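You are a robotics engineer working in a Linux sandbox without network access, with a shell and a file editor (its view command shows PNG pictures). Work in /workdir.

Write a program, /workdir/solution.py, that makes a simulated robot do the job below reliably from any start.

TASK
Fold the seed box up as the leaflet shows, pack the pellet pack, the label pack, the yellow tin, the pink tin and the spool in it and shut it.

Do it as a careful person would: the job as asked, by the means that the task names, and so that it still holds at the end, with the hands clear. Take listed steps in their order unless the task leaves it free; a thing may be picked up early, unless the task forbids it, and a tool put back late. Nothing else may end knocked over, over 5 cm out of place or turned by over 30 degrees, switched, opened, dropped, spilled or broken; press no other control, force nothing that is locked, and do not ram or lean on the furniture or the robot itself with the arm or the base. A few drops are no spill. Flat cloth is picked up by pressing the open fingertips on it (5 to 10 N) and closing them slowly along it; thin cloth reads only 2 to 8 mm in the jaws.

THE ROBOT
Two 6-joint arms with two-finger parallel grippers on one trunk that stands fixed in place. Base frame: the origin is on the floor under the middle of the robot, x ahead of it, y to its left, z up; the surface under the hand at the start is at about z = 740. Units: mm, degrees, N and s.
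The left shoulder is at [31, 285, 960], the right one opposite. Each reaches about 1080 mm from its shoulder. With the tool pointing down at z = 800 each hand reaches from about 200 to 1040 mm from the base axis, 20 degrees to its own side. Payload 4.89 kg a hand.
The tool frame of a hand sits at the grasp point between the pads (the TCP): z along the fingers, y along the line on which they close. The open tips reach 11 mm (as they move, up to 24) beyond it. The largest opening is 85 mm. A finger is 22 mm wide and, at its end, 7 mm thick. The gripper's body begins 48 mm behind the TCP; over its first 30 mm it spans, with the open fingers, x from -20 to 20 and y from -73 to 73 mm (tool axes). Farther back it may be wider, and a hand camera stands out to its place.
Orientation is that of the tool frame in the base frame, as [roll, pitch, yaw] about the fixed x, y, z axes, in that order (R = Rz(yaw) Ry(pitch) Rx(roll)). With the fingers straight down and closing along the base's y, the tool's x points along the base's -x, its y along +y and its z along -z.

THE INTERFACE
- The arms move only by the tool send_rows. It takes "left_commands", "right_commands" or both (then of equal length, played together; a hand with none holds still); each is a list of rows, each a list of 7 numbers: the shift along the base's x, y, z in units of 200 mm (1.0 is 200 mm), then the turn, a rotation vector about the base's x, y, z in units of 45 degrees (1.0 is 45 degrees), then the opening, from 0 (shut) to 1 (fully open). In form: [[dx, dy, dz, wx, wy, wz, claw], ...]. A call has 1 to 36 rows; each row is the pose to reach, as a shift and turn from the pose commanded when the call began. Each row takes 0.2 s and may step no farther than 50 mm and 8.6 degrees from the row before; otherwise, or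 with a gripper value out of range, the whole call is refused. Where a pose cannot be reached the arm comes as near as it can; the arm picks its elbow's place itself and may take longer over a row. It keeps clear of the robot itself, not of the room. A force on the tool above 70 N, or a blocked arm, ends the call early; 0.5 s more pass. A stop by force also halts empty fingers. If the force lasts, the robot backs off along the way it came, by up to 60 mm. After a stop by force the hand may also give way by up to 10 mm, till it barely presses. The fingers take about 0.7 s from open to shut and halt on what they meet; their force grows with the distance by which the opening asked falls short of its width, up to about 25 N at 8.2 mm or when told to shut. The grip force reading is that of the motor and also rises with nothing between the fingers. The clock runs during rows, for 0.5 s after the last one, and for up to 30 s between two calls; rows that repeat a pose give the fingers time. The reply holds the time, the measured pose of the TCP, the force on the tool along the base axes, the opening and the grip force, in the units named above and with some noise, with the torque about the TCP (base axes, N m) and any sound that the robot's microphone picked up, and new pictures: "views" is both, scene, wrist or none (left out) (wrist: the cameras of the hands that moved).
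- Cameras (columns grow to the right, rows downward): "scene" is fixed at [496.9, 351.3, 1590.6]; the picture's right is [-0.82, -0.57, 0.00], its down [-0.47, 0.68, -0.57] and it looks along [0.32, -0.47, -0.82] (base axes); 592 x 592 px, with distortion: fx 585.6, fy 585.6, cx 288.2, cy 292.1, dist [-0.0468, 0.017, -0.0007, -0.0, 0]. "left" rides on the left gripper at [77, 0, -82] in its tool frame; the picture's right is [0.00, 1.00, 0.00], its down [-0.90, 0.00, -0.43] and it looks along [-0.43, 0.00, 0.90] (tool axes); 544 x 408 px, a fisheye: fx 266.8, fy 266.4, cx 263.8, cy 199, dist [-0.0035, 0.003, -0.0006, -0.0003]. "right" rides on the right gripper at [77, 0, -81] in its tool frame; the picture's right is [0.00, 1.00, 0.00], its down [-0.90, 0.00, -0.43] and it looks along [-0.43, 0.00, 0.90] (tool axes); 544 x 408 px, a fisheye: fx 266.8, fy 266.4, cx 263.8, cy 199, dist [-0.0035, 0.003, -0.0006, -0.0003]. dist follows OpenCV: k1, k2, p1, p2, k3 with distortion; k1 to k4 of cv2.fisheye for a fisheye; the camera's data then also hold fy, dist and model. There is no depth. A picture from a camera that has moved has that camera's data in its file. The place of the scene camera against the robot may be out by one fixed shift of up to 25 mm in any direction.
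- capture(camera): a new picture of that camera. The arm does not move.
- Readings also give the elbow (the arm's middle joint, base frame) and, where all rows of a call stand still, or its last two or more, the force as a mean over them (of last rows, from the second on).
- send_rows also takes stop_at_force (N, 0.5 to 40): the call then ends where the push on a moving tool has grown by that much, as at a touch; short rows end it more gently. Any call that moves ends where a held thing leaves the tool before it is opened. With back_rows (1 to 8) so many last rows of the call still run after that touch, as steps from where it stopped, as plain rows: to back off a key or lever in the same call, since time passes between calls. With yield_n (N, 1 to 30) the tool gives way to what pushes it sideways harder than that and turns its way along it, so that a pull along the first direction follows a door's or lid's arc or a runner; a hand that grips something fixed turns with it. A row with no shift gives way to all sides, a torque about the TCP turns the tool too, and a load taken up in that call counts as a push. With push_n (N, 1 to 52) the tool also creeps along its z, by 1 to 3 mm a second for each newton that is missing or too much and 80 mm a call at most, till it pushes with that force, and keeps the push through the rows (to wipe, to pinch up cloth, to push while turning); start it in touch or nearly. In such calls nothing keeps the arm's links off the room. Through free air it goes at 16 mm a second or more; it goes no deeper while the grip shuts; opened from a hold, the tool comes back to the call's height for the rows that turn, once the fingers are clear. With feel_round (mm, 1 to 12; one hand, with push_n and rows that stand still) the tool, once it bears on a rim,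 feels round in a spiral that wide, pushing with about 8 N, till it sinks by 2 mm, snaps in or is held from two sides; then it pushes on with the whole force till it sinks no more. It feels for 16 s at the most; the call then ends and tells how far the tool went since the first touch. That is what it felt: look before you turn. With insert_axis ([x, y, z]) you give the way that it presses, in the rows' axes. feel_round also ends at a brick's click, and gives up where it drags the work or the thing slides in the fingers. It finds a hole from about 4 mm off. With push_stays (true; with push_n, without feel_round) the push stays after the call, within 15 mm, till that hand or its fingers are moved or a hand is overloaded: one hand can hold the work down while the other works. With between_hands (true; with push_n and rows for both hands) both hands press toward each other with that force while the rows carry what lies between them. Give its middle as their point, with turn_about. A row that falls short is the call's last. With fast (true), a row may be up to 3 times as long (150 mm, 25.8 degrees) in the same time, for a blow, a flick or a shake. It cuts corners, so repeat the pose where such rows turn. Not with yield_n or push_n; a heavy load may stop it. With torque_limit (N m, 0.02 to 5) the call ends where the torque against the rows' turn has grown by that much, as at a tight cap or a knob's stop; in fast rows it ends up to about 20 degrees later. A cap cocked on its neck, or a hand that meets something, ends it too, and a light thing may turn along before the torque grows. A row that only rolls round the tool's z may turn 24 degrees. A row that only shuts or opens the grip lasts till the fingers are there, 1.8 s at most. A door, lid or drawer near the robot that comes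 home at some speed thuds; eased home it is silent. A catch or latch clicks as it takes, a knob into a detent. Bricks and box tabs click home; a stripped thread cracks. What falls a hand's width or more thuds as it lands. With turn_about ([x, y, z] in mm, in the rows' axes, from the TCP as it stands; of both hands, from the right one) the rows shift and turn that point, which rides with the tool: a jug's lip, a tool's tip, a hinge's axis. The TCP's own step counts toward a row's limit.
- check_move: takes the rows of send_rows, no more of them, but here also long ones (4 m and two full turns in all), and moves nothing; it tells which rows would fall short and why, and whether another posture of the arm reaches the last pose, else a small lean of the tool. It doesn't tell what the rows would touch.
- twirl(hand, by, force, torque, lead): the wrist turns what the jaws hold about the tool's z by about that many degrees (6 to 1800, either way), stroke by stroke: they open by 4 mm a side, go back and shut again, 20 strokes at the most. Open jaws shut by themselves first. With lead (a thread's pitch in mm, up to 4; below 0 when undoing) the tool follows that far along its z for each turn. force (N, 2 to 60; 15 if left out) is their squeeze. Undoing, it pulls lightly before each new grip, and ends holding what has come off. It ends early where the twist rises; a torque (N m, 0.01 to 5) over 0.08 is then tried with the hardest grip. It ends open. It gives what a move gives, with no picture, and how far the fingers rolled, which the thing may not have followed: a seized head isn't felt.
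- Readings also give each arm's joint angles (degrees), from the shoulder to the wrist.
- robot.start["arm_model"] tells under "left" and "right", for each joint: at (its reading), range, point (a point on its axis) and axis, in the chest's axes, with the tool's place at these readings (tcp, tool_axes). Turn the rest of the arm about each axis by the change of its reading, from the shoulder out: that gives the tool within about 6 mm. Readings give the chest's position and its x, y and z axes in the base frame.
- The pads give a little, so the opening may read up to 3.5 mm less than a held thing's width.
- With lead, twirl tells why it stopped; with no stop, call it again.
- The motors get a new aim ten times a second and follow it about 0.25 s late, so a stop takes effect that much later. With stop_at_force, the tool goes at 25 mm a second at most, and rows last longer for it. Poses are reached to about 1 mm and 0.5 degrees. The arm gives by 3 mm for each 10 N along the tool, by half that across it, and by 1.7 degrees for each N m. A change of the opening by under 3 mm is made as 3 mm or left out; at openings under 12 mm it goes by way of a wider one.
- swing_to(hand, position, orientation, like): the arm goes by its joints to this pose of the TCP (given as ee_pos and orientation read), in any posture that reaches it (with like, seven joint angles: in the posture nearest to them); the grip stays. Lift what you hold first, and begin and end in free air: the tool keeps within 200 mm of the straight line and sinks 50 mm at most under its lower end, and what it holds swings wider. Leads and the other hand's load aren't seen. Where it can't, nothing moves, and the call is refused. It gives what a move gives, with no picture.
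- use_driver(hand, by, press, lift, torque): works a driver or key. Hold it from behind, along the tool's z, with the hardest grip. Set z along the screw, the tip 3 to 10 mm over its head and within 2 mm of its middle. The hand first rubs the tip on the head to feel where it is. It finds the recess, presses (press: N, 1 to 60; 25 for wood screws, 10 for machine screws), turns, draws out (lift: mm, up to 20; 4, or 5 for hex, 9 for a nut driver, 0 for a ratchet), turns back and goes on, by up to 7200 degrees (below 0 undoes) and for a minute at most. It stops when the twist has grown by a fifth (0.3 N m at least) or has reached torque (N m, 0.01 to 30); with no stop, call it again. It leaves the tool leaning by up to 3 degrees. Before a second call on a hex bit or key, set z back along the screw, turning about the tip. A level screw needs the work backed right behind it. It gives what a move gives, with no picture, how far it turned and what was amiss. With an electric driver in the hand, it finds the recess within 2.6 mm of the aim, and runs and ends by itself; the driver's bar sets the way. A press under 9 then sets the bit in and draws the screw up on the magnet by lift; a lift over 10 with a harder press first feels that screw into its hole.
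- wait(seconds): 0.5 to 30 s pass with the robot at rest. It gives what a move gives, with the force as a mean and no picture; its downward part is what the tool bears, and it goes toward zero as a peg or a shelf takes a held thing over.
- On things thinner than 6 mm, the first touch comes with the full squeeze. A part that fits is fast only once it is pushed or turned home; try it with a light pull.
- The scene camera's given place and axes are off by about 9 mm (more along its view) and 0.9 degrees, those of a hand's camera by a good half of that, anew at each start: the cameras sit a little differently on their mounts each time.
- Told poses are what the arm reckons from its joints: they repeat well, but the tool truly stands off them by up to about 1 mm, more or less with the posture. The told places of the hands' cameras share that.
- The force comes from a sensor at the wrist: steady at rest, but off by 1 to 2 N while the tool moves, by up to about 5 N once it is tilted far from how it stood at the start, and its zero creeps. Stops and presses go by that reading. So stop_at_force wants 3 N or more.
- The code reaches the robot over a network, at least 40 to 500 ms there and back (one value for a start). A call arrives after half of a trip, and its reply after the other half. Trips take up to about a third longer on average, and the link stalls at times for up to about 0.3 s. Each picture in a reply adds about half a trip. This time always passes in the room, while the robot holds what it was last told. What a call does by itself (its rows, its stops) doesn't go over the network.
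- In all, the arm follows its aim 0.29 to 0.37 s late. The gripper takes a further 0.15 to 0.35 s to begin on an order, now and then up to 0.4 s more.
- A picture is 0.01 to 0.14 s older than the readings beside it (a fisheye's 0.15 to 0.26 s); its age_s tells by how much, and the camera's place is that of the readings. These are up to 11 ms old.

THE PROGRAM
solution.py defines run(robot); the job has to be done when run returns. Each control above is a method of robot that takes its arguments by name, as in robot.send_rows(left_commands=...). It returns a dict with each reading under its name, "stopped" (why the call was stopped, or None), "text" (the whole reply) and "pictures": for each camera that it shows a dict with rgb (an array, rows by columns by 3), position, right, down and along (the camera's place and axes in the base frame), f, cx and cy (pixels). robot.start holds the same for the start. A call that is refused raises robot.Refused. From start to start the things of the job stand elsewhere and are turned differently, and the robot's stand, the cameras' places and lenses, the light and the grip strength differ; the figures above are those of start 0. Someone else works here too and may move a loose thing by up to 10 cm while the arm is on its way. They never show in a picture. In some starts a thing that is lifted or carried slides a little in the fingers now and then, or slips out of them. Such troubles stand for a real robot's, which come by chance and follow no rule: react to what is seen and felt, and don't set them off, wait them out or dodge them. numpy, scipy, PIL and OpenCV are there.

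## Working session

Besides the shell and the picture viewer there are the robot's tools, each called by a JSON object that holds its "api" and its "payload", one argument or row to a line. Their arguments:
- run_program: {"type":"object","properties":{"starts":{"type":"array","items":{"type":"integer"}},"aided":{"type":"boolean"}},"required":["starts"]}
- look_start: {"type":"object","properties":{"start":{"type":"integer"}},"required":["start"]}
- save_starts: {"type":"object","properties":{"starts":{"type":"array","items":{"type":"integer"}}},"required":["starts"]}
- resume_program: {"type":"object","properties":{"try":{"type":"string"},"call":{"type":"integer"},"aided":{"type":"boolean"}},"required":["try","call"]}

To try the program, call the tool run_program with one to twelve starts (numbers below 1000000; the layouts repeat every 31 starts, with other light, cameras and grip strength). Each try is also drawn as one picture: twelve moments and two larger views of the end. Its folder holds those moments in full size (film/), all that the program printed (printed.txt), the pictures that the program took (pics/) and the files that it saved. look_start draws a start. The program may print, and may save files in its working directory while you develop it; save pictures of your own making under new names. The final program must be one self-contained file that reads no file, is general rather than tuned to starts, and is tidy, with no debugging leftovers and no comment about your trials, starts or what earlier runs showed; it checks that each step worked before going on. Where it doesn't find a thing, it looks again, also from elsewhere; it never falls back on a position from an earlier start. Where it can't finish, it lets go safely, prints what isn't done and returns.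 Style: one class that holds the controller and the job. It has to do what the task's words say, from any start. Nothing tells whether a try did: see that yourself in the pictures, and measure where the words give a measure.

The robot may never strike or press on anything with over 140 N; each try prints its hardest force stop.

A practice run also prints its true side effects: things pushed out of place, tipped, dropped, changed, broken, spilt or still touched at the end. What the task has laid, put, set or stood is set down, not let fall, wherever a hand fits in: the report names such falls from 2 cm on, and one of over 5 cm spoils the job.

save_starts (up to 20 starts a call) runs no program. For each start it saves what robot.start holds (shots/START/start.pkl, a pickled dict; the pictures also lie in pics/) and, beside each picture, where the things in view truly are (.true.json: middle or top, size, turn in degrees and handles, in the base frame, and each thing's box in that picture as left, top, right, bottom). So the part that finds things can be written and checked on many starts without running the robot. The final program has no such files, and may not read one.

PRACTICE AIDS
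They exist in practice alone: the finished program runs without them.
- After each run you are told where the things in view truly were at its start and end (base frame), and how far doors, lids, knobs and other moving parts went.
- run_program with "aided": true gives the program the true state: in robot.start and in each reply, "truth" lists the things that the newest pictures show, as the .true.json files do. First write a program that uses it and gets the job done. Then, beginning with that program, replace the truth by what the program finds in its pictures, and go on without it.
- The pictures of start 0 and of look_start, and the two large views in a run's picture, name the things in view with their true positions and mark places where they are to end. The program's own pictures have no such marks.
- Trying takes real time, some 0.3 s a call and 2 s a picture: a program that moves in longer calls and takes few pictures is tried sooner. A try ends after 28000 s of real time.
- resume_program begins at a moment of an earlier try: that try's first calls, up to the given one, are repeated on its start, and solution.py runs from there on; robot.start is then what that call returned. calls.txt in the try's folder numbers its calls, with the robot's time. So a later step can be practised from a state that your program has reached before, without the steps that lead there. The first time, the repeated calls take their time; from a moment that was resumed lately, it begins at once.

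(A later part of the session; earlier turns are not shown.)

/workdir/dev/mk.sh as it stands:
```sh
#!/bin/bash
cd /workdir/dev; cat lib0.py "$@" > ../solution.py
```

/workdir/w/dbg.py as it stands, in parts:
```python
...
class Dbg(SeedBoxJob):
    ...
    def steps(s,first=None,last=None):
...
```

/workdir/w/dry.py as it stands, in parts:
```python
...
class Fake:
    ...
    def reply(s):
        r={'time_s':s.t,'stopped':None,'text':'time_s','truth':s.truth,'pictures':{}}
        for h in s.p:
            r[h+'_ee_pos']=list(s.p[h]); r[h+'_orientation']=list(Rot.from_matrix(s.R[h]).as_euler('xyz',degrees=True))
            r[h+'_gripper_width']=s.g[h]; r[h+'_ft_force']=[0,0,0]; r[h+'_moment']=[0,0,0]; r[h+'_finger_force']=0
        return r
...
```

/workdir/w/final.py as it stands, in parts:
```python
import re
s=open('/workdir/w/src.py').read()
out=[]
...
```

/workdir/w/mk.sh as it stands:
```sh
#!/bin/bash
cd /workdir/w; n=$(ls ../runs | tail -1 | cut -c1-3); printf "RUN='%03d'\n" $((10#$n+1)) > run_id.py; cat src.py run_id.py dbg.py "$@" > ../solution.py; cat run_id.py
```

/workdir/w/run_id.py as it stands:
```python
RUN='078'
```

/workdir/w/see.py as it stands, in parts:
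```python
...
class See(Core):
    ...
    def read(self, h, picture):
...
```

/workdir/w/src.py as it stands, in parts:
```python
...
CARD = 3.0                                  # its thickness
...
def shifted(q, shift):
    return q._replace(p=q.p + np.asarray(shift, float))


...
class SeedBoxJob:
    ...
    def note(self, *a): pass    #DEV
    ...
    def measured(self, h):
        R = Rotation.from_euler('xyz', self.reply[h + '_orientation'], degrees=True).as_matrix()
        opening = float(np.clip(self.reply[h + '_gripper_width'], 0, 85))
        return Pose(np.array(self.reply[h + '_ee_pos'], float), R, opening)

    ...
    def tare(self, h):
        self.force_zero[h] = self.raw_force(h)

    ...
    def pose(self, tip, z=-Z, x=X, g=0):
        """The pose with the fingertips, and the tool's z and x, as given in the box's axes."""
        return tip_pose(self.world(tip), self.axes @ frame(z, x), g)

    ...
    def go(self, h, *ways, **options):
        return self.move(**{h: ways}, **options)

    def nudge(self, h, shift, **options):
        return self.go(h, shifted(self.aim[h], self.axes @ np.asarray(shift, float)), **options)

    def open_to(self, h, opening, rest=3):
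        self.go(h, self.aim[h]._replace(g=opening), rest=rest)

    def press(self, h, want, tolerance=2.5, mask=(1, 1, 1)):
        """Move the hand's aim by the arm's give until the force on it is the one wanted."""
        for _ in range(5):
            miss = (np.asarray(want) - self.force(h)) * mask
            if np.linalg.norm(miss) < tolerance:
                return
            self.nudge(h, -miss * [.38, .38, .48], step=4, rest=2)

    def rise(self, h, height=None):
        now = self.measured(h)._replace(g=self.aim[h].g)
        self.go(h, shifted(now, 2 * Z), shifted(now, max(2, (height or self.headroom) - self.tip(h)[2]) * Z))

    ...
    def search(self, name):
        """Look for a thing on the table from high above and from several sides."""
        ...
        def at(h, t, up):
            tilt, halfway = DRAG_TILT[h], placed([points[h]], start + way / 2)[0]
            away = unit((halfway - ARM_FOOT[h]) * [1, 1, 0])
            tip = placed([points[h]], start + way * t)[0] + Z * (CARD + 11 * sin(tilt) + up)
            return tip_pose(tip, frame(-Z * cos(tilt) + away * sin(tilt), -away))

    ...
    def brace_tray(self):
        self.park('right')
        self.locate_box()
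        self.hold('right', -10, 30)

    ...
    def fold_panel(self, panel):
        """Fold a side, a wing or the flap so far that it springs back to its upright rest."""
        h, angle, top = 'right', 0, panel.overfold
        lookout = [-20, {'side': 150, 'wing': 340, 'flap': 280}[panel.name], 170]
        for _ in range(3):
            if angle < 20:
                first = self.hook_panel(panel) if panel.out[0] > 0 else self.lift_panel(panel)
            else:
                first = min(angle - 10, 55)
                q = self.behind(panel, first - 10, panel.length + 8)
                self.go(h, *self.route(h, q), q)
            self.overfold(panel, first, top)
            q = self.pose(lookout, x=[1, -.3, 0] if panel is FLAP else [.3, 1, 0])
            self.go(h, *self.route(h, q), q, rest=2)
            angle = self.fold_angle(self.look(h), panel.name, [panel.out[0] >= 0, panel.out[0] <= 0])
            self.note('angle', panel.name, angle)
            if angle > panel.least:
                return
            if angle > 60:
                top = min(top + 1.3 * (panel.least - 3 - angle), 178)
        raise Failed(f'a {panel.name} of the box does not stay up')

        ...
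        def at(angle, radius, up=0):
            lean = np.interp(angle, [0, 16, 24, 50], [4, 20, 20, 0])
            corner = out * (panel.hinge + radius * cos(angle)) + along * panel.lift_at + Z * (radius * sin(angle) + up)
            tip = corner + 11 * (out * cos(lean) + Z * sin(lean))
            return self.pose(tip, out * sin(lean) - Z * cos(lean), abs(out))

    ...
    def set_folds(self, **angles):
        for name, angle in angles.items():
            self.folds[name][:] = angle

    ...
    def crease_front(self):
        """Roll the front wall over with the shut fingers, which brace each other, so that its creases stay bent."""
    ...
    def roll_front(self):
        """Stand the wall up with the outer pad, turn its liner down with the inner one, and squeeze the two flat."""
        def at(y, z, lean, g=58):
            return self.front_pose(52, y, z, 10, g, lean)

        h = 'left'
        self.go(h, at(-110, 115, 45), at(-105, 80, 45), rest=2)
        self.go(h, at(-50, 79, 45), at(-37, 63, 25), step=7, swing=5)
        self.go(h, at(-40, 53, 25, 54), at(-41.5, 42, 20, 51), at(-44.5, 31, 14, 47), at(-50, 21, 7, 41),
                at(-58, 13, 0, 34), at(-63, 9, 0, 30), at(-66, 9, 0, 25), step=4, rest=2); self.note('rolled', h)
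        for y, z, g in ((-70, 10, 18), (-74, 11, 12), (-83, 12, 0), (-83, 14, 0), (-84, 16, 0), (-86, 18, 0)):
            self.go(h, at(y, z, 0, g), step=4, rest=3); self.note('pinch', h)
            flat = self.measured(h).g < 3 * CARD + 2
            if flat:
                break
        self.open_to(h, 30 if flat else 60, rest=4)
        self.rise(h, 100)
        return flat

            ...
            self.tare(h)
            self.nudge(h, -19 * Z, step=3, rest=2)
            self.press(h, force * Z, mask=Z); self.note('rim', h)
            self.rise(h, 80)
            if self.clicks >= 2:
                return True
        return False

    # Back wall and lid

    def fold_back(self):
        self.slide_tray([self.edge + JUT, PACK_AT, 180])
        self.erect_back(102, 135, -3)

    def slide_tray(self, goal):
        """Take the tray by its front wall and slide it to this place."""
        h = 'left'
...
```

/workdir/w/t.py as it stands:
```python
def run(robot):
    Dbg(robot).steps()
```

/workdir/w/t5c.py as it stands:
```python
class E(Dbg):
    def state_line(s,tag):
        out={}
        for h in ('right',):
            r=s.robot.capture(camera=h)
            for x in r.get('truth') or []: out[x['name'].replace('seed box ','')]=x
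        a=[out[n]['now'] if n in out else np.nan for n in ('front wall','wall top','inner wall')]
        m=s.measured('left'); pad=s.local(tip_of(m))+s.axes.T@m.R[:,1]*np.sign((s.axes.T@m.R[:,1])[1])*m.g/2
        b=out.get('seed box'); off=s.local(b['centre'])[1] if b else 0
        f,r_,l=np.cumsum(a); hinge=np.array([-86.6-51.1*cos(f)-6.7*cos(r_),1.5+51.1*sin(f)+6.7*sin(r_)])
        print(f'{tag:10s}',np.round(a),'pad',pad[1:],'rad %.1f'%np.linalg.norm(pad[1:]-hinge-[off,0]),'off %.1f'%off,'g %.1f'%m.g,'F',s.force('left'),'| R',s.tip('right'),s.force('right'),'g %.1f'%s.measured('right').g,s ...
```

View /tmp/m.png

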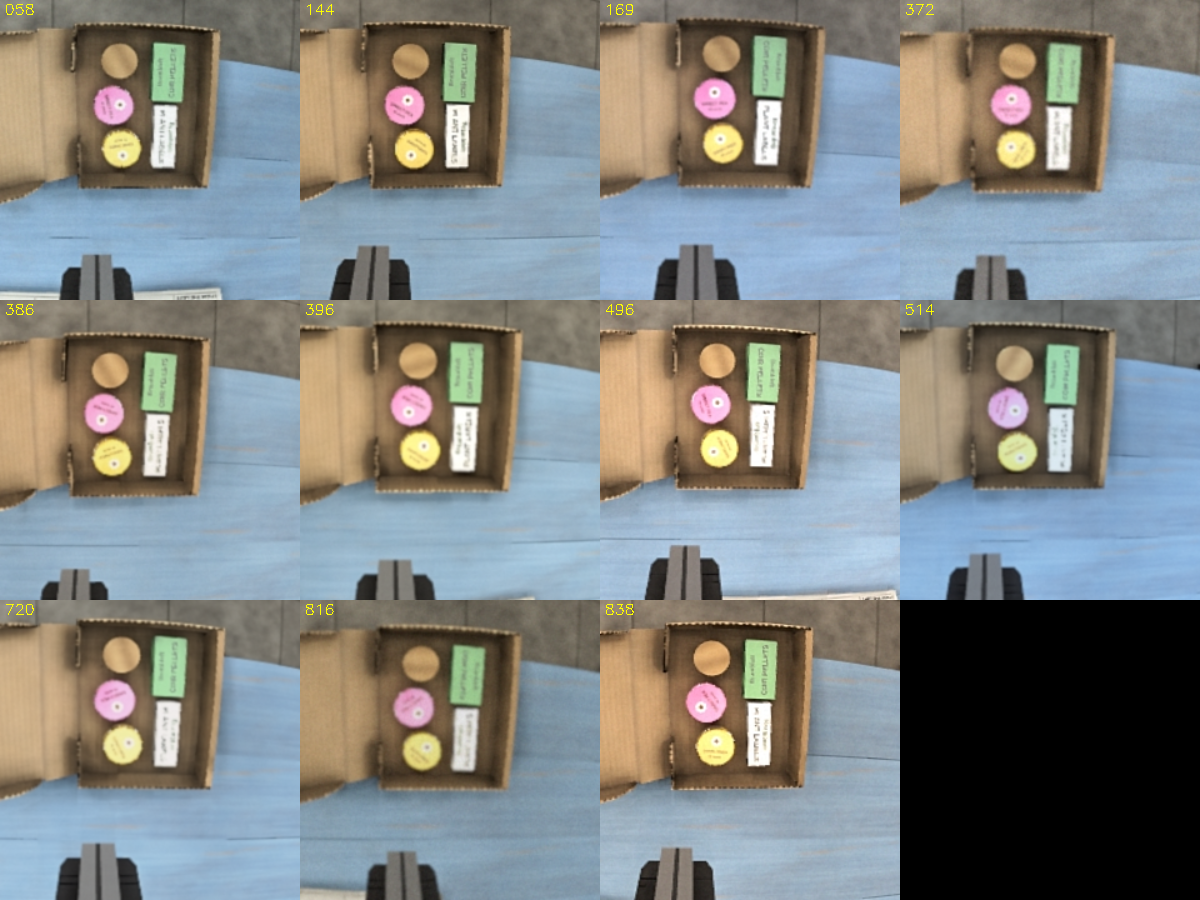

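```bash
cd /workdir/w; cat > /tmp/e.py <<'E'
s=open('/workdir/w/src.py').read()
def rep(a,b):
    global s
    assert s.count(a)==1,(s.count(a),a); s=s.replace(a,b)
rep("""        for _ in range(3):
            self.brace_tray()
            self.crease_front()
            if self.roll_front() and self.click_front():
                self.set_folds(side=89, front=89.5, rim=85, liner=95)
                return
""","""        for attempt in range(4):
            self.brace_tray()
            self.crease_front()
            flat = self.roll_front()
            if flat and attempt:        # a liner that has been bent before does not stay down by itself
                self.rise('right', 90)
                self.press_rim('right', -45, 36)
            self.open_to('left', 30 if flat else 66, rest=4)
            self.rise('left', 100)
            if flat and self.click_front():
                self.set_folds(side=89, front=89.5, rim=85, liner=95)
                return
""")
a=s.index("        self.go(h, at(-40, 53, 25, 54)"); b=s.index("    # Back wall and lid")
s=s[:a]+'''        for station in ((-40, 53, 25, 54), (-41.5, 42, 20, 51), (-44.5, 31, 14, 47), (-50, 21, 7, 41)):
            self.go(h, at(*station), step=4); self.note('rolling', h)
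            if self.measured(h).g > self.aim[h].g + 3.5:    # the pad has slid off the liner and meets its edge
                return False
        self.go(h, at(-58, 13, 0, 34), at(-63, 9, 0, 30), at(-66, 9, 0, 25), step=4, rest=2); self.note('rolled', h)
        for y, z, g in ((-70, 10, 18), (-74, 11, 12), (-83, 12, 0), (-83, 14, 0), (-84, 16, 0), (-86, 18, 0)):
            self.go(h, at(y, z, 0, g), step=4, rest=3); self.note('pinch', h)
            if self.measured(h).g < 3 * CARD + 2:
                return True
        return False

    def press_rim(self, h, x, force):
        q = self.pose([x, -82.5, 58], [-.2, .1, -1]) if h == 'left' else self.pose([x, -83, 60], [.15, -.35, -1], -Y)
        self.go(h, shifted(q, 25 * Z), shifted(q, 4 * Z), rest=3)
        self.tare(h)
        self.nudge(h, -19 * Z, step=3, rest=2)
        self.press(h, force * Z, mask=Z); self.note('rim', h)
        self.rise(h, 80)

    def click_front(self):
        """Press on the rim until both tabs have clicked into their slots."""
        for x, force in ((30, 34), (-45, 40), (55, 40)):
            self.press_rim('left', x, force)
            if self.clicks >= 2:
                return True
        return False

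'''+s[b:]
open('/workdir/w/src.py','w').write(s)
E
cp src.py src_072.py; python /tmp/e.py; awk 'length>120' src.py; cat t5c.py > t6.py; cat >> t6.py <<'E'
def run(robot):
    s=E(robot)
    if not s.dry: s.tag='p%d'%round(s.reply['time_s']); s.state_line('start')
    s.rise('right',90)
    s.press_rim('right',-45,36)
    if not s.dry: s.state_line('pressed')
    s.open_to('left',30,rest=4); s.rise('left',100)
    if s.dry: return
    s.state_line('open')
    print(s.click_front()); s.state_line('end'); print(open(f'/workdir/w/log/{RUN}_{s.tag}.txt').read())
E
./mk.sh t6.py; grep -E "^17[0-3] " ../runs/072_start175/calls.txt; G=40 python dry.py $(grep -E "^172 " ../runs/072_start175/calls.txt | cut -d' ' -f2)
```

```text
RUN='079'
170 447.1 s send_rows
171 448.6 s send_rows
172 450.2 s send_rows
173 452.7 s send_rows
!!  GAP(12, 3, 31, 9) send():436 < press_rim(right,-45,36):1049 < run():1524
!!  GAP(11, 0, 31, 9) send():436 < press_rim(right,-45,36):1051 < run():1524
!!  GAP(11, 0, 31, 9) send():436 < rise(right,80):466 < press_rim(right,-45,36):1053 < run():1524
!!  GAP(18, 0, 31, 9) send():436 < open_to(left,30,4):454 < run():1526
!!  GAP(11, 1, 31, 9) send():436 < rise(left,100):466 < run():1526
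dry done 6 calls 11 s
```

```bash
cd /workdir/w; sed -i "s/self.press_rim('right', -45, 36)/self.press_rim('right', -55, 36)/; s/\[.15, -.35, -1\], -Y)/[.2, -.35, -1], -Y)/" src.py; sed -i "s/'right',-45,36/'right',-55,36/" t6.py; ./mk.sh t6.py; G=40 python dry.py 450.2
```

```text
RUN='079'
!!  GAP(25, 3, 31, 9) send():436 < press_rim(right,-55,36):1049 < run():1524
!!  GAP(24, 1, 31, 9) send():436 < press_rim(right,-55,36):1051 < run():1524
!!  GAP(24, 0, 31, 9) send():436 < rise(right,80):466 < press_rim(right,-55,36):1053 < run():1524
!!  GAP(31, 0, 31, 9) send():436 < open_to(left,30,4):454 < run():1526
!!  GAP(24, 1, 31, 9) send():436 < rise(left,100):466 < run():1526
dry done 6 calls 11 s
```

{"api": "resume_program", "payload": {
  "try": "072_start175",
  "call": 172,
  "aided": true
}}

```text
start 175: the program ran to its end; ended at 472 s after 16 calls; force stops 0; side effects: none; picture: runs/079_start175/film.png
truly, at the start (base frame, mm): seed box middle [773.0, 12.0, 741.0], turned -150.0 degrees; pellet pack middle [692.0, 247.0, 752.0], turned -169.0 degrees; seed box inside top [774.0, 10.0, 743.0], turned -150.0 degrees; label pack middle [881.0, 265.0, 750.0], turned 39.0 degrees; yellow tin middle [666.0, 353.0, 751.0], turned 147.0 degrees; pink tin middle [888.0, 363.0, 751.0], turned 99.0 degrees; spool middle [786.0, 322.0, 753.0], turned -3.0 degrees; seed box right side middle [662.0, -52.0, 741.0], turned to 0.0 degrees (shut 90.0, open 0.0); seed box right front ear middle [607.0, 46.0, 741.0], turned to -0.0 degrees (shut 90.0, open 0.0); seed box right back ear middle [718.0, -149.0, 741.0], turned to 0.0 degrees (shut 90.0, open 0.0); seed box front wall middle [717.0, 109.0, 741.0], turned to -0.0 degrees (shut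 90.0, open 0.0); seed box wall top middle [703.0, 134.0, 741.0], turned to -0.0 degrees (shut 90.0, open 0.0); seed box inner wall middle [688.0, 159.0, 741.0], turned to -0.0 degrees (shut 90.0, open 0.0); seed box back wall middle [829.0, -86.0, 741.0], turned to -0.0 degrees (shut 90.0, open 0.0); seed box right lid wing middle [782.0, -240.0, 741.0], turned to 0.0 degrees (shut 90.0, open 0.0); seed box left front ear middle [827.0, 172.0, 741.0], turned to -0.0 degrees (shut 90.0, open 0.0)
truly, at the end (base frame, mm): seed box middle [664.0, -230.0, 741.0], turned 179.0 degrees; pellet pack middle [692.0, 247.0, 752.0], turned -169.0 degrees; seed box inside top [664.0, -231.0, 743.0], turned 179.0 degrees; yellow tin middle [666.0, 353.0, 751.0], turned 147.0 degrees; pink tin middle [888.0, 363.0, 751.0], turned 99.0 degrees; spool middle [786.0, 322.0, 753.0], turned -3.0 degrees; seed box wall top middle [665.0, -146.0, 793.0], turned to 80.0 degrees (shut 90.0, open 0.0); seed box inner wall middle [665.0, -150.0, 769.0], turned to 99.0 degrees (shut 90.0, open 0.0); seed box right front ear middle [593.0, -145.0, 768.0], turned to 89.6 degrees (shut 90.0, open 0.0); seed box front wall middle [665.0, -143.0, 767.0], turned to 89.5 degrees (shut 90.0, open 0.0); seed box left side middle [766.0, -232.0, 767.0], turned to 88.8 degrees (shut 90.0, open 0.0); seed box right side middle [562.0, -228.0, 767.0], turned to 88.8 degrees (shut 90.0, open 0.0); seed box left back ear middle [736.0, -315.0, 768.0], turned to 89.3 degrees (shut 90.0, open 0.0); seed box right back ear middle [589.0, -312.0, 768.0], turned to 90.2 degrees (shut 90.0, open 0.0); seed box back wall middle [662.0, -342.0, 742.0], turned to 0.1 degrees (shut 90.0, open 0.0); seed box lid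 middle [660.0, -449.0, 742.0], turned to -0.1 degrees (shut 90.0, open 0.0)
truly, parts that move: seed box right side turns from 90 (shut) to 0 (open) degrees: 0 at the start, 0 to 89.5 on the way, 88.8 at the end; seed box right front ear turns from 90 (shut) to 0 (open) degrees: -0 at the start, -0 to 91.3 on the way, 89.6 at the end; seed box right back ear turns from 90 (shut) to 0 (open) degrees: 0 at the start, 0 to 90.2 on the way, 90.2 at the end; seed box front wall turns from 90 (shut) to 0 (open) degrees: -0 at the start, -0 to 90.5 on the way, 89.5 at the end; seed box wall top turns from 90 (shut) to 0 (open) degrees: -0 at the start, -0 to 80.1 on the way, 80 at the end; seed box inner wall turns from 90 (shut) to 0 (open) degrees: -0 at the start, -0 to 116.1 on the way, 99 at the end; seed box back wall turns from 90 (shut) to 0 (open) degrees: -0 at the start, -0.4 to 0.7 on the way, 0.1 at the end; seed box right lid wing turns from 90 (shut) to 0 (open) degrees: 0 at the start, 0 to 0 on the way, 0 at the end
state loaded
start      [ 90.  68. 112.] pad [-80.5   9.6] rad 45.5 off -1.2 g 9.1 F [-0.7 -4.5 -3.1] | R [-10.9  30.2   7.6] [ 3.2 -0.  31.9] g 51.7 
pressed    [ 90.  72. 108.] pad [-78.6  13.1] rad 41.6 off -0.2 g 9.1 F [-0.   0.2 -1. ] | R [-54.9 -83.3  79.9] [ 0.1 -0.2  0.1] g 0.0 
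open       [ 90.  72. 107.] pad [-68.1 100.7] rad 47.6 off -0.2 g 30.4 F [-0.2  0.1 -0.7] | R [-55.2 -83.3  80.1] [ 0.2 -0.2 -0.3] g 0.0 
True
end        [90. 80. 99.] pad [-82.4  80.4] rad 26.7 off -0.2 g 0.0 F [ 0.5 -0.2 -0.5] | R [-55.2 -83.2  80.2] [1.  0.2 0.5] g 0.0 
#173 >>  stopped in row 3 (right hand): the held thing left the tool; the comma
#173 stop t=452 | L [ 52.1 -82.7  11.4] e[0. 0. 0.] F[-0.5 -0.3 -0.9] g9.1 | R [-11.1  29.9  86.9] e[0. 0. 0.] F[-0.1  0.3  0.7] g49.0
#177 rim t=460 | R [-55.4 -83.3  56.3] e[-0.5 -0.1 15.6] F[ 9.5 -1.5 36. ] g0.0
#182 >> heard: click, click 
#183 rim t=471 | L [ 30.1 -82.   55.7] e[ 0.1  0.4 18.9] F[ 6.9 -3.9 32.4] g0.0
```

```bash
cd /workdir/w; cat > t7.py <<'E'
class E(Dbg):
    skip=True
    def park(s,h):
        if not s.skip: super().park(h)
    def hold(s,*a,**k):
        if not s.skip: super().hold(*a,**k)
    def hook_front(s): pass
    def brace_tray(s):
        if not s.skip: super().brace_tray()
    def crease_front(s):
        if not s.skip: super().crease_front()
        s.skip=False
def run(robot):
    s=E(robot); s.tag='p%d'%round(s.reply['time_s']); s.steps('fold_front','fold_front')
    print(''.join(l[:120].rstrip()+'\n' for l in open(f'/workdir/w/log/{RUN}_{s.tag}.txt') if re.search('roll|pinch|rim|click|look|FAIL|===',l)))
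E
./mk.sh t7.py
```

```text
RUN='080'
```

{"api": "resume_program", "payload": {
  "try": "072_start175",
  "call": 135,
  "aided": true
}}

```text
start 175: the program ran to its end; ended at 472 s after 50 calls; force stops 0; side effects: none; picture: runs/080_start175/film.png
truly, at the start (base frame, mm): seed box middle [773.0, 12.0, 741.0], turned -150.0 degrees; pellet pack middle [692.0, 247.0, 752.0], turned -169.0 degrees; seed box inside top [774.0, 10.0, 743.0], turned -150.0 degrees; label pack middle [881.0, 265.0, 750.0], turned 39.0 degrees; yellow tin middle [666.0, 353.0, 751.0], turned 147.0 degrees; pink tin middle [888.0, 363.0, 751.0], turned 99.0 degrees; spool middle [786.0, 322.0, 753.0], turned -3.0 degrees; seed box right side middle [662.0, -52.0, 741.0], turned to 0.0 degrees (shut 90.0, open 0.0); seed box right front ear middle [607.0, 46.0, 741.0], turned to -0.0 degrees (shut 90.0, open 0.0); seed box right back ear middle [718.0, -149.0, 741.0], turned to 0.0 degrees (shut 90.0, open 0.0); seed box front wall middle [717.0, 109.0, 741.0], turned to -0.0 degrees (shut 90.0, open 0.0); seed box wall top middle [703.0, 134.0, 741.0], turned to -0.0 degrees (shut 90.0, open 0.0); seed box inner wall middle [688.0, 159.0, 741.0], turned to -0.0 degrees (shut 90.0, open 0.0); seed box back wall middle [829.0, -86.0, 741.0], turned to -0.0 degrees (shut 90.0, open 0.0); seed box right lid wing middle [782.0, -240.0, 741.0], turned to 0.0 degrees (shut 90.0, open 0.0); seed box left front ear middle [827.0, 172.0, 741.0], turned to -0.0 degrees (shut 90.0, open 0.0)
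truly, at the end (base frame, mm): seed box middle [665.0, -235.0, 742.0], turned 180.0 degrees; pellet pack middle [692.0, 247.0, 752.0], turned -169.0 degrees; seed box inside top [665.0, -237.0, 743.0], turned 180.0 degrees; label pack middle [881.0, 265.0, 750.0], turned 39.0 degrees; yellow tin middle [666.0, 353.0, 751.0], turned 147.0 degrees; pink tin middle [888.0, 363.0, 751.0], turned 99.0 degrees; spool middle [786.0, 322.0, 753.0], turned -3.0 degrees; seed box wall top middle [665.0, -152.0, 793.0], turned to 89.0 degrees (shut 90.0, open 0.0); seed box left front ear middle [737.0, -152.0, 767.0], turned to 89.6 degrees (shut 90.0, open 0.0); seed box inner wall middle [665.0, -156.0, 768.0], turned to 90.2 degrees (shut 90.0, open 0.0); seed box right front ear middle [592.0, -152.0, 767.0], turned to 89.6 degrees (shut 90.0, open 0.0); seed box front wall middle [665.0, -148.0, 767.0], turned to 89.4 degrees (shut 90.0, open 0.0); seed box left side middle [767.0, -236.0, 767.0], turned to 89.2 degrees (shut 90.0, open 0.0); seed box right side middle [563.0, -235.0, 767.0], turned to 89.2 degrees (shut 90.0, open 0.0); seed box left back ear middle [738.0, -319.0, 767.0], turned to 89.3 degrees (shut 90.0, open 0.0); seed box right back ear middle [591.0, -318.0, 767.0], turned to 90.2 degrees (shut 90.0, open 0.0)
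truly, parts that move: seed box right side turns from 90 (shut) to 0 (open) degrees: 0 at the start, 0 to 151.1 on the way, 89.2 at the end; seed box right front ear turns from 90 (shut) to 0 (open) degrees: -0 at the start, -44.8 to 165 on the way, 89.6 at the end; seed box right back ear turns from 90 (shut) to 0 (open) degrees: 0 at the start, -44.8 to 168.4 on the way, 90.2 at the end; seed box front wall turns from 90 (shut) to 0 (open) degrees: -0 at the start, -0 to 90.6 on the way, 89.4 at the end; seed box wall top turns from 90 (shut) to 0 (open) degrees: -0 at the start, -0 to 98.2 on the way, 89 at the end; seed box inner wall turns from 90 (shut) to 0 (open) degrees: -0 at the start, -0 to 109 on the way, 90.2 at the end; seed box back wall turns from 90 (shut) to 0 (open) degrees: -0 at the start, -0.1 to -0 on the way, -0.1 at the end; seed box right lid wing turns from 90 (shut) to 0 (open) degrees: 0 at the start, 0 to 0 on the way, 0 at the end
state loaded
=== fold_front after call 135 t=359.5 edge=589.4938878600396
#138 rolling t=367 | L [ 51.4 -65.5  43.5] e[-0.5 -0.9  2. ] F[ 0.  -6.5  4.8] g53.6
#139 rolling t=369 | L [ 52.8 -69.8  32.7] e[ 0.6 -3.5 -1.6] F[  4.2 -12.2   0.2] g57.4
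   look 148 FW=52 IW=28 LBE=89 LS=87 RBE=90 RFE=88 RS=87 WT=56 ('box', [664.0, -233.0, 742.0], 180.0, 0)
#164 rolling t=434 | L [ 51.2 -65.4  44. ] e[-0.7 -1.   2.5] F[ 1.4 -4.4  3.1] g53.6
#165 rolling t=436 | L [ 52.  -66.6  35. ] e[-0.  -1.1  1.8] F[ 0.4 -1.4  1.9] g50.9
#167 rolling t=440 | L [ 51.8 -67.9  26.8] e[-0.2 -0.7  1.5] F[-0.9 -2.1  3. ] g46.4
#168 rolling t=441 | L [ 52.3 -70.6  20.5] e[ 0.3 -0.3  2.1] F[ 0.  -1.2  3.9] g39.9
#170 rolled t=445 | L [ 52.  -77.9   9.4] e[0.1 0.5 0.4] F[-1.1  5.9  0.8] g25.8
#171 pinch t=447 | L [ 52.  -80.2   9.7] e[ 0.  -1.4 -0.3] F[-1.2 -0.2 -0.1] g21.3
#172 pinch t=450 | L [ 52.1 -83.   10.2] e[ 0.1 -3.1 -0.8] F[ 0.3 -5.4 -0.2] g14.8
#173 pinch t=452 | L [ 52.3 -85.3  10.5] e[ 0.3 -2.2 -1.5] F[ 0.3 -3.7 -1.2] g9.1
#178 rim t=460 | R [-55.4 -83.6  55.8] e[-0.6 -0.4 16.1] F[11.4  1.6 36.3] g0.0
#183 >> heard: click, click
#184 rim t=471 | L [ 29.8 -81.2  55.3] e[-0.1  1.2 17.6] F[ 6.6 -3.7 31.8] g0.0
=== end after call 185 t=472.3
```

```bash
cd /workdir/w; cat > /tmp/e.py <<'E'
s=open('/workdir/w/src.py').read()
def rep(a,b):
    global s
    assert s.count(a)==1,(s.count(a),a); s=s.replace(a,b)
rep("for attempt in range(4):\n            self.brace_tray()","for attempt in range(5):\n            self.brace_tray()")
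rep("""    def press_rim(self, h, x, force):
""","""    def press_rim(self, h, x, force):
        \"\"\"Press on the top of the front wall, which drives the liner's tabs into their slots.\"\"\"
""")
rep('''"""Press on the rim until both tabs have clicked into their slots."""''','''"""Press along the rim until both tabs have clicked."""''')
open('/workdir/w/src.py','w').write(s)
E
python /tmp/e.py; sed -n '/def fold_front/,/# Back wall and lid/p' src.py | grep -v "^$" | sed -n '1,24p;58,100p'; ./mk.sh t.py; OMP_NUM_THREADS=1 N=2 python dry.py L 0 6 20 | cut -c1-200
```

```text
    def fold_front(self):
        if self.world([JUT, -140, 0])[0] > self.edge + 12:
            raise Failed("the front wall no longer juts out over the table's edge")
        self.park('right')
        self.hold('right', -10, -30)
        self.hook_front()
        self.clicks = 0
        for attempt in range(5):
            self.brace_tray()
            self.crease_front()
            flat = self.roll_front()
            if flat and attempt:        # a liner that has been bent before does not stay down by itself
                self.rise('right', 90)
                self.press_rim('right', -55, 36)
            self.open_to('left', 30 if flat else 66, rest=4)
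            self.rise('left', 100)
            if flat and self.click_front():
                self.set_folds(side=89, front=89.5, rim=85, liner=95)
                return
        raise Failed('the tabs of the front wall do not click home')
    def set_folds(self, **angles):
        for name, angle in angles.items():
            self.folds[name][:] = angle
    def front_pose(self, x, y, z, tilt, g=0, lean=0):
        def at(y, z, lean, g=58):
            return self.front_pose(52, y, z, 10, g, lean)
        h = 'left'
        self.go(h, at(-110, 115, 45), at(-105, 80, 45), rest=2)
        self.go(h, at(-50, 79, 45), at(-37, 63, 25), step=7, swing=5)
        for station in ((-40, 53, 25, 54), (-41.5, 42, 20, 51), (-44.5, 31, 14, 47), (-50, 21, 7, 41)):
            self.go(h, at(*station), step=4); self.note('rolling', h)
            if self.measured(h).g > self.aim[h].g + 3.5:    # the pad has slid off the liner and meets its edge
                return False
        self.go(h, at(-58, 13, 0, 34), at(-63, 9, 0, 30), at(-66, 9, 0, 25), step=4, rest=2); self.note('rolled', h)
        for y, z, g in ((-70, 10, 18), (-74, 11, 12), (-83, 12, 0), (-83, 14, 0), (-84, 16, 0), (-86, 18, 0)):
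            self.go(h, at(y, z, 0, g), step=4, rest=3); self.note('pinch', h)
            if self.measured(h).g < 3 * CARD + 2:
                return True
        return False
    def press_rim(self, h, x, force):
        """Press on the top of the front wall, which drives the liner's tabs into their slots."""
        q = self.pose([x, -82.5, 58], [-.2, .1, -1]) if h == 'left' else self.pose([x, -83, 60], [.2, -.35, -1], -Y)
        self.go(h, shifted(q, 25 * Z), shifted(q, 4 * Z), rest=3)
        self.tare(h)
        self.nudge(h, -19 * Z, step=3, rest=2)
        self.press(h, force * Z, mask=Z); self.note('rim', h)
        self.rise(h, 80)
    def click_front(self):
        """Press along the rim until both tabs have clicked."""
        for x, force in ((30, 34), (-45, 40), (55, 40)):
            self.press_rim('left', x, force)
            if self.clicks >= 2:
                return True
        return False
    # Back wall and lid
RUN='081'
0: 327 calls 933s [-158   84    8] r15 pel r15 ASIDE yel [688.  72.] r15 draw lab 70 r15 lab r15 yel r15 pin r15 draw spo 50 r15 spo
6: 319 calls 908s [-106  -12   20] r15 draw pel 150 r15 pel r15 draw lab 30 r15 lab r15 yel r15 pin r15 spo
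20: 309 calls 888s [-124 -271  -34] r15 pel r15 lab r15 yel r15 pin r15 spo
```

{"api": "run_program", "payload": {
  "starts": [189,190,191,192,193,194,195,196,198,201,202,204]
}}

```text
start 189: the program ran to its end; ended at 905 s after 355 calls; force stops 0; side effects: none; picture: runs/081_start189/film.png
truly, at the start (base frame, mm): seed box middle [781.0, -228.0, 741.0], turned -166.0 degrees; pellet pack middle [944.0, 17.0, 752.0], turned 134.0 degrees; seed box inside top [782.0, -230.0, 743.0], turned -166.0 degrees; label pack middle [792.0, 249.0, 750.0], turned -158.0 degrees; yellow tin middle [691.0, 73.0, 751.0], turned -17.0 degrees; pink tin middle [819.0, 65.0, 751.0], turned -41.0 degrees; spool middle [912.0, 165.0, 753.0], turned -112.0 degrees; seed box right front ear middle [630.0, -151.0, 741.0], turned to -0.0 degrees (shut 90.0, open 0.0); seed box right side middle [658.0, -260.0, 741.0], turned to 0.0 degrees (shut 90.0, open 0.0); seed box right back ear middle [686.0, -368.0, 741.0], turned to 0.0 degrees (shut 90.0, open 0.0); seed box front wall middle [754.0, -119.0, 741.0], turned to -0.0 degrees (shut 90.0, open 0.0); seed box wall top middle [746.0, -92.0, 741.0], turned to -0.0 degrees (shut 90.0, open 0.0); seed box inner wall middle [739.0, -64.0, 741.0], turned to -0.0 degrees (shut 90.0, open 0.0); seed box back wall middle [809.0, -337.0, 741.0], turned to -0.0 degrees (shut 90.0, open 0.0); seed box right lid wing middle [723.0, -473.0, 741.0], turned to 0.0 degrees (shut 90.0, open 0.0)
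truly, at the end (base frame, mm): seed box middle [703.0, -142.0, 741.0], turned -180.0 degrees; seed box wall top middle [703.0, -58.0, 793.0], turned to 88.5 degrees (shut 90.0, open 0.0); seed box front wall middle [703.0, -55.0, 767.0], turned to 89.4 degrees (shut 90.0, open 0.0); seed box right front ear middle [631.0, -59.0, 767.0], turned to 89.6 degrees (shut 90.0, open 0.0); seed box lid flap middle [703.0, -67.0, 773.0], turned to 87.7 degrees (shut 90.0, open 0.0); seed box inner wall middle [703.0, -62.0, 768.0], turned to 90.7 degrees (shut 90.0, open 0.0); seed box back wall middle [704.0, -229.0, 767.0], turned to 87.5 degrees (shut 90.0, open 0.0); seed box lid middle [703.0, -149.0, 793.0], turned to 91.9 degrees (shut 90.0, open 0.0); seed box right lid wing middle [607.0, -146.0, 774.0], turned to 92.8 degrees (shut 90.0, open 0.0); seed box right side middle [602.0, -142.0, 767.0], turned to 89.9 degrees (shut 90.0, open 0.0); seed box left lid wing middle [799.0, -145.0, 774.0], turned to 94.6 degrees (shut 90.0, open 0.0); seed box left side middle [805.0, -141.0, 767.0], turned to 89.3 degrees (shut 90.0, open 0.0)
truly, parts that move: seed box right front ear turns from 90 (shut) to 0 (open) degrees: -0 at the start, -45.3 to 164.6 on the way, 89.6 at the end; seed box right side turns from 90 (shut) to 0 (open) degrees: 0 at the start, 0 to 151.2 on the way, 89.9 at the end; seed box right back ear turns from 90 (shut) to 0 (open) degrees: 0 at the start, -45.3 to 167.2 on the way, 89.5 at the end; seed box front wall turns from 90 (shut) to 0 (open) degrees: -0 at the start, -0 to 90.6 on the way, 89.4 at the end; seed box wall top turns from 90 (shut) to 0 (open) degrees: -0 at the start, -0 to 98.3 on the way, 88.5 at the end; seed box inner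 wall turns from 90 (shut) to 0 (open) degrees: -0 at the start, -0 to 109.1 on the way, 90.7 at the end; seed box back wall turns from 90 (shut) to 0 (open) degrees: -0 at the start, -0.2 to 89.2 on the way, 87.5 at the end; seed box right lid wing turns from 90 (shut) to 0 (open) degrees: 0 at the start, 0 to 160.8 on the way, 92.8 at the end
log 396

start 190: the program ran to its end; ended at 910 s after 360 calls; force stops 0; side effects: none; picture: runs/081_start190/film.png
truly, at the start (base frame, mm): seed box middle [744.0, -280.0, 741.0], turned -176.0 degrees; pellet pack middle [668.0, -15.0, 752.0], turned -64.0 degrees; seed box inside top [744.0, -281.0, 743.0], turned -176.0 degrees; label pack middle [980.0, 30.0, 750.0], turned 39.0 degrees; yellow tin middle [883.0, -47.0, 751.0], turned 22.0 degrees; pink tin middle [762.0, 42.0, 751.0], turned -124.0 degrees; spool middle [741.0, 206.0, 753.0], turned -145.0 degrees; seed box right side middle [617.0, -289.0, 741.0], turned to 0.0 degrees (shut 90.0, open 0.0); seed box right front ear middle [609.0, -177.0, 741.0], turned to -0.0 degrees (shut 90.0, open 0.0); seed box right back ear middle [626.0, -400.0, 741.0], turned to 0.0 degrees (shut 90.0, open 0.0); seed box front wall middle [736.0, -168.0, 741.0], turned to -0.0 degrees (shut 90.0, open 0.0); seed box wall top middle [733.0, -139.0, 741.0], turned to -0.0 degrees (shut 90.0, open 0.0); seed box back wall middle [752.0, -392.0, 741.0], turned to -0.0 degrees (shut 90.0, open 0.0); seed box inner wall middle [731.0, -110.0, 741.0], turned to -0.0 degrees (shut 90.0, open 0.0); seed box right lid wing middle [644.0, -510.0, 741.0], turned to 0.0 degrees (shut 90.0, open 0.0); seed box left side middle [871.0, -270.0, 741.0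], turned to 0.0 degrees (shut 90.0, open 0.0)
truly, at the end (base frame, mm): seed box middle [704.0, -143.0, 741.0], turned -178.0 degrees; seed box wall top middle [701.0, -59.0, 793.0], turned to 90.5 degrees (shut 90.0, open 0.0); seed box front wall middle [701.0, -56.0, 767.0], turned to 89.4 degrees (shut 90.0, open 0.0); seed box right front ear middle [629.0, -62.0, 767.0], turned to 89.6 degrees (shut 90.0, open 0.0); seed box inner wall middle [702.0, -63.0, 767.0], turned to 88.7 degrees (shut 90.0, open 0.0); seed box lid flap middle [702.0, -68.0, 770.0], turned to 86.8 degrees (shut 90.0, open 0.0); seed box back wall middle [707.0, -231.0, 767.0], turned to 87.6 degrees (shut 90.0, open 0.0); seed box lid middle [705.0, -150.0, 792.0], turned to 92.9 degrees (shut 90.0, open 0.0); seed box right lid wing middle [609.0, -150.0, 772.0], turned to 95.1 degrees (shut 90.0, open 0.0); seed box right side middle [603.0, -146.0, 767.0], turned to 89.4 degrees (shut 90.0, open 0.0); seed box left side middle [806.0, -139.0, 767.0], turned to 89.4 degrees (shut 90.0, open 0.0)
truly, parts that move: seed box right side turns from 90 (shut) to 0 (open) degrees: 0 at the start, 0 to 152.4 on the way, 89.4 at the end; seed box right front ear turns from 90 (shut) to 0 (open) degrees: -0 at the start, -49.9 to 163.5 on the way, 89.6 at the end; seed box right back ear turns from 90 (shut) to 0 (open) degrees: 0 at the start, -49.9 to 166.8 on the way, 89.4 at the end; seed box front wall turns from 90 (shut) to 0 (open) degrees: -0 at the start, -0 to 90.6 on the way, 89.4 at the end; seed box wall top turns from 90 (shut) to 0 (open) degrees: -0 at the start, -0 to 98.2 on the way, 90.5 at the end; seed box back wall turns from 90 (shut) to 0 (open) degrees: -0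 at the start, -0 to 89.5 on the way, 87.6 at the end; seed box inner wall turns from 90 (shut) to 0 (open) degrees: -0 at the start, -0 to 108.6 on the way, 88.7 at the end; seed box right lid wing turns from 90 (shut) to 0 (open) degrees: 0 at the start, 0 to 164 on the way, 95.1 at the end
log 368

start 191: the program ran to its end; ended at 939 s after 357 calls; force stops 0; side effects: none; picture: runs/081_start191/film.png
truly, at the start (base frame, mm): seed box middle [823.0, -167.0, 741.0], turned -162.0 degrees; pellet pack middle [982.0, 23.0, 752.0], turned -57.0 degrees; seed box inside top [824.0, -168.0, 743.0], turned -162.0 degrees; label pack middle [741.0, 36.0, 750.0], turned -171.0 degrees; yellow tin middle [768.0, 131.0, 751.0], turned -117.0 degrees; pink tin middle [923.0, 220.0, 751.0], turned -86.0 degrees; spool middle [852.0, 175.0, 753.0], turned 156.0 degrees; seed box right side middle [702.0, -205.0, 741.0], turned to 0.0 degrees (shut 90.0, open 0.0); seed box right front ear middle [668.0, -98.0, 741.0], turned to -0.0 degrees (shut 90.0, open 0.0); seed box right back ear middle [736.0, -312.0, 741.0], turned to 0.0 degrees (shut 90.0, open 0.0); seed box front wall middle [789.0, -60.0, 741.0], turned to -0.0 degrees (shut 90.0, open 0.0); seed box wall top middle [780.0, -32.0, 741.0], turned to -0.0 degrees (shut 90.0, open 0.0)
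truly, at the end (base frame, mm): seed box middle [705.0, -138.0, 741.0], turned -180.0 degrees; seed box wall top middle [705.0, -54.0, 793.0], turned to 88.4 degrees (shut 90.0, open 0.0); seed box front wall middle [705.0, -51.0, 767.0], turned to 89.4 degrees (shut 90.0, open 0.0); seed box inner wall middle [705.0, -58.0, 768.0], turned to 90.8 degrees (shut 90.0, open 0.0); seed box lid flap middle [705.0, -62.0, 769.0], turned to 88.5 degrees (shut 90.0, open 0.0); seed box back wall middle [706.0, -225.0, 767.0], turned to 89.1 degrees (shut 90.0, open 0.0); seed box lid middle [705.0, -143.0, 792.0], turned to 91.5 degrees (shut 90.0, open 0.0); seed box right lid wing middle [610.0, -140.0, 772.0], turned to 94.5 degrees (shut 90.0, open 0.0); seed box right side middle [604.0, -138.0, 767.0], turned to 90.4 degrees (shut 90.0, open 0.0); seed box left lid wing middle [801.0, -140.0, 772.0], turned to 94.5 degrees (shut 90.0, open 0.0); seed box left side middle [807.0, -137.0, 767.0], turned to 89.3 degrees (shut 90.0, open 0.0)
truly, parts that move: seed box right side turns from 90 (shut) to 0 (open) degrees: 0 at the start, 0 to 152.3 on the way, 90.4 at the end; seed box right front ear turns from 90 (shut) to 0 (open) degrees: -0 at the start, -49.2 to 163 on the way, 89.6 at the end; seed box right back ear turns from 90 (shut) to 0 (open) degrees: 0 at the start, -49.2 to 167.6 on the way, 90 at the end; seed box front wall turns from 90 (shut) to 0 (open) degrees: -0 at the start, -0 to 90.5 on the way, 89.4 at the end; seed box wall top turns from 90 (shut) to 0 (open) degrees: -0 at the start, -0.1 to 98.1 on the way, 88.4 at the end; seed box back wall turns from 90 (shut) to 0 (open) degrees: -0 at the start, -0.1 to 90 on the way, 89.1 at the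 end; seed box right lid wing turns from 90 (shut) to 0 (open) degrees: 0 at the start, 0 to 162.6 on the way, 94.5 at the end; seed box lid turns from 90 (shut) to 0 (open) degrees: 0 at the start, -1.4 to 91.5 on the way, 91.5 at the end
log 247

start 192: the program ran to its end; ended at 938 s after 370 calls; force stops 0; side effects: none; picture: runs/081_start192/film.png
truly, at the start (base frame, mm): seed box middle [807.0, -219.0, 741.0], turned 162.0 degrees; pellet pack middle [970.0, 6.0, 752.0], turned 111.0 degrees; seed box inside top [807.0, -220.0, 743.0], turned 162.0 degrees; label pack middle [1006.0, 227.0, 750.0], turned -28.0 degrees; yellow tin middle [766.0, 65.0, 751.0], turned 27.0 degrees; pink tin middle [861.0, 234.0, 751.0], turned 85.0 degrees; spool middle [863.0, 71.0, 753.0], turned 34.0 degrees; seed box right back ear middle [652.0, -286.0, 741.0], turned to 0.0 degrees (shut 90.0, open 0.0); seed box right side middle [687.0, -179.0, 741.0], turned to 0.0 degrees (shut 90.0, open 0.0); seed box right lid wing middle [627.0, -394.0, 741.0], turned to 0.0 degrees (shut 90.0, open 0.0); seed box back wall middle [772.0, -325.0, 741.0], turned to -0.0 degrees (shut 90.0, open 0.0); seed box right front ear middle [722.0, -72.0, 741.0], turned to -0.0 degrees (shut 90.0, open 0.0); seed box lid middle [739.0, -427.0, 741.0], turned to 0.0 degrees (shut 90.0, open 0.0); seed box front wall middle [842.0, -112.0, 741.0], turned to -0.0 degrees (shut 90.0, open 0.0); seed box wall top middle [851.0, -85.0, 741.0], turned to -0.0 degrees (shut 90.0, open 0.0); seed box lid flap middle [707.0, -525.0, 741.0], turned to 0.0 degrees (shut 90.0, open 0.0)
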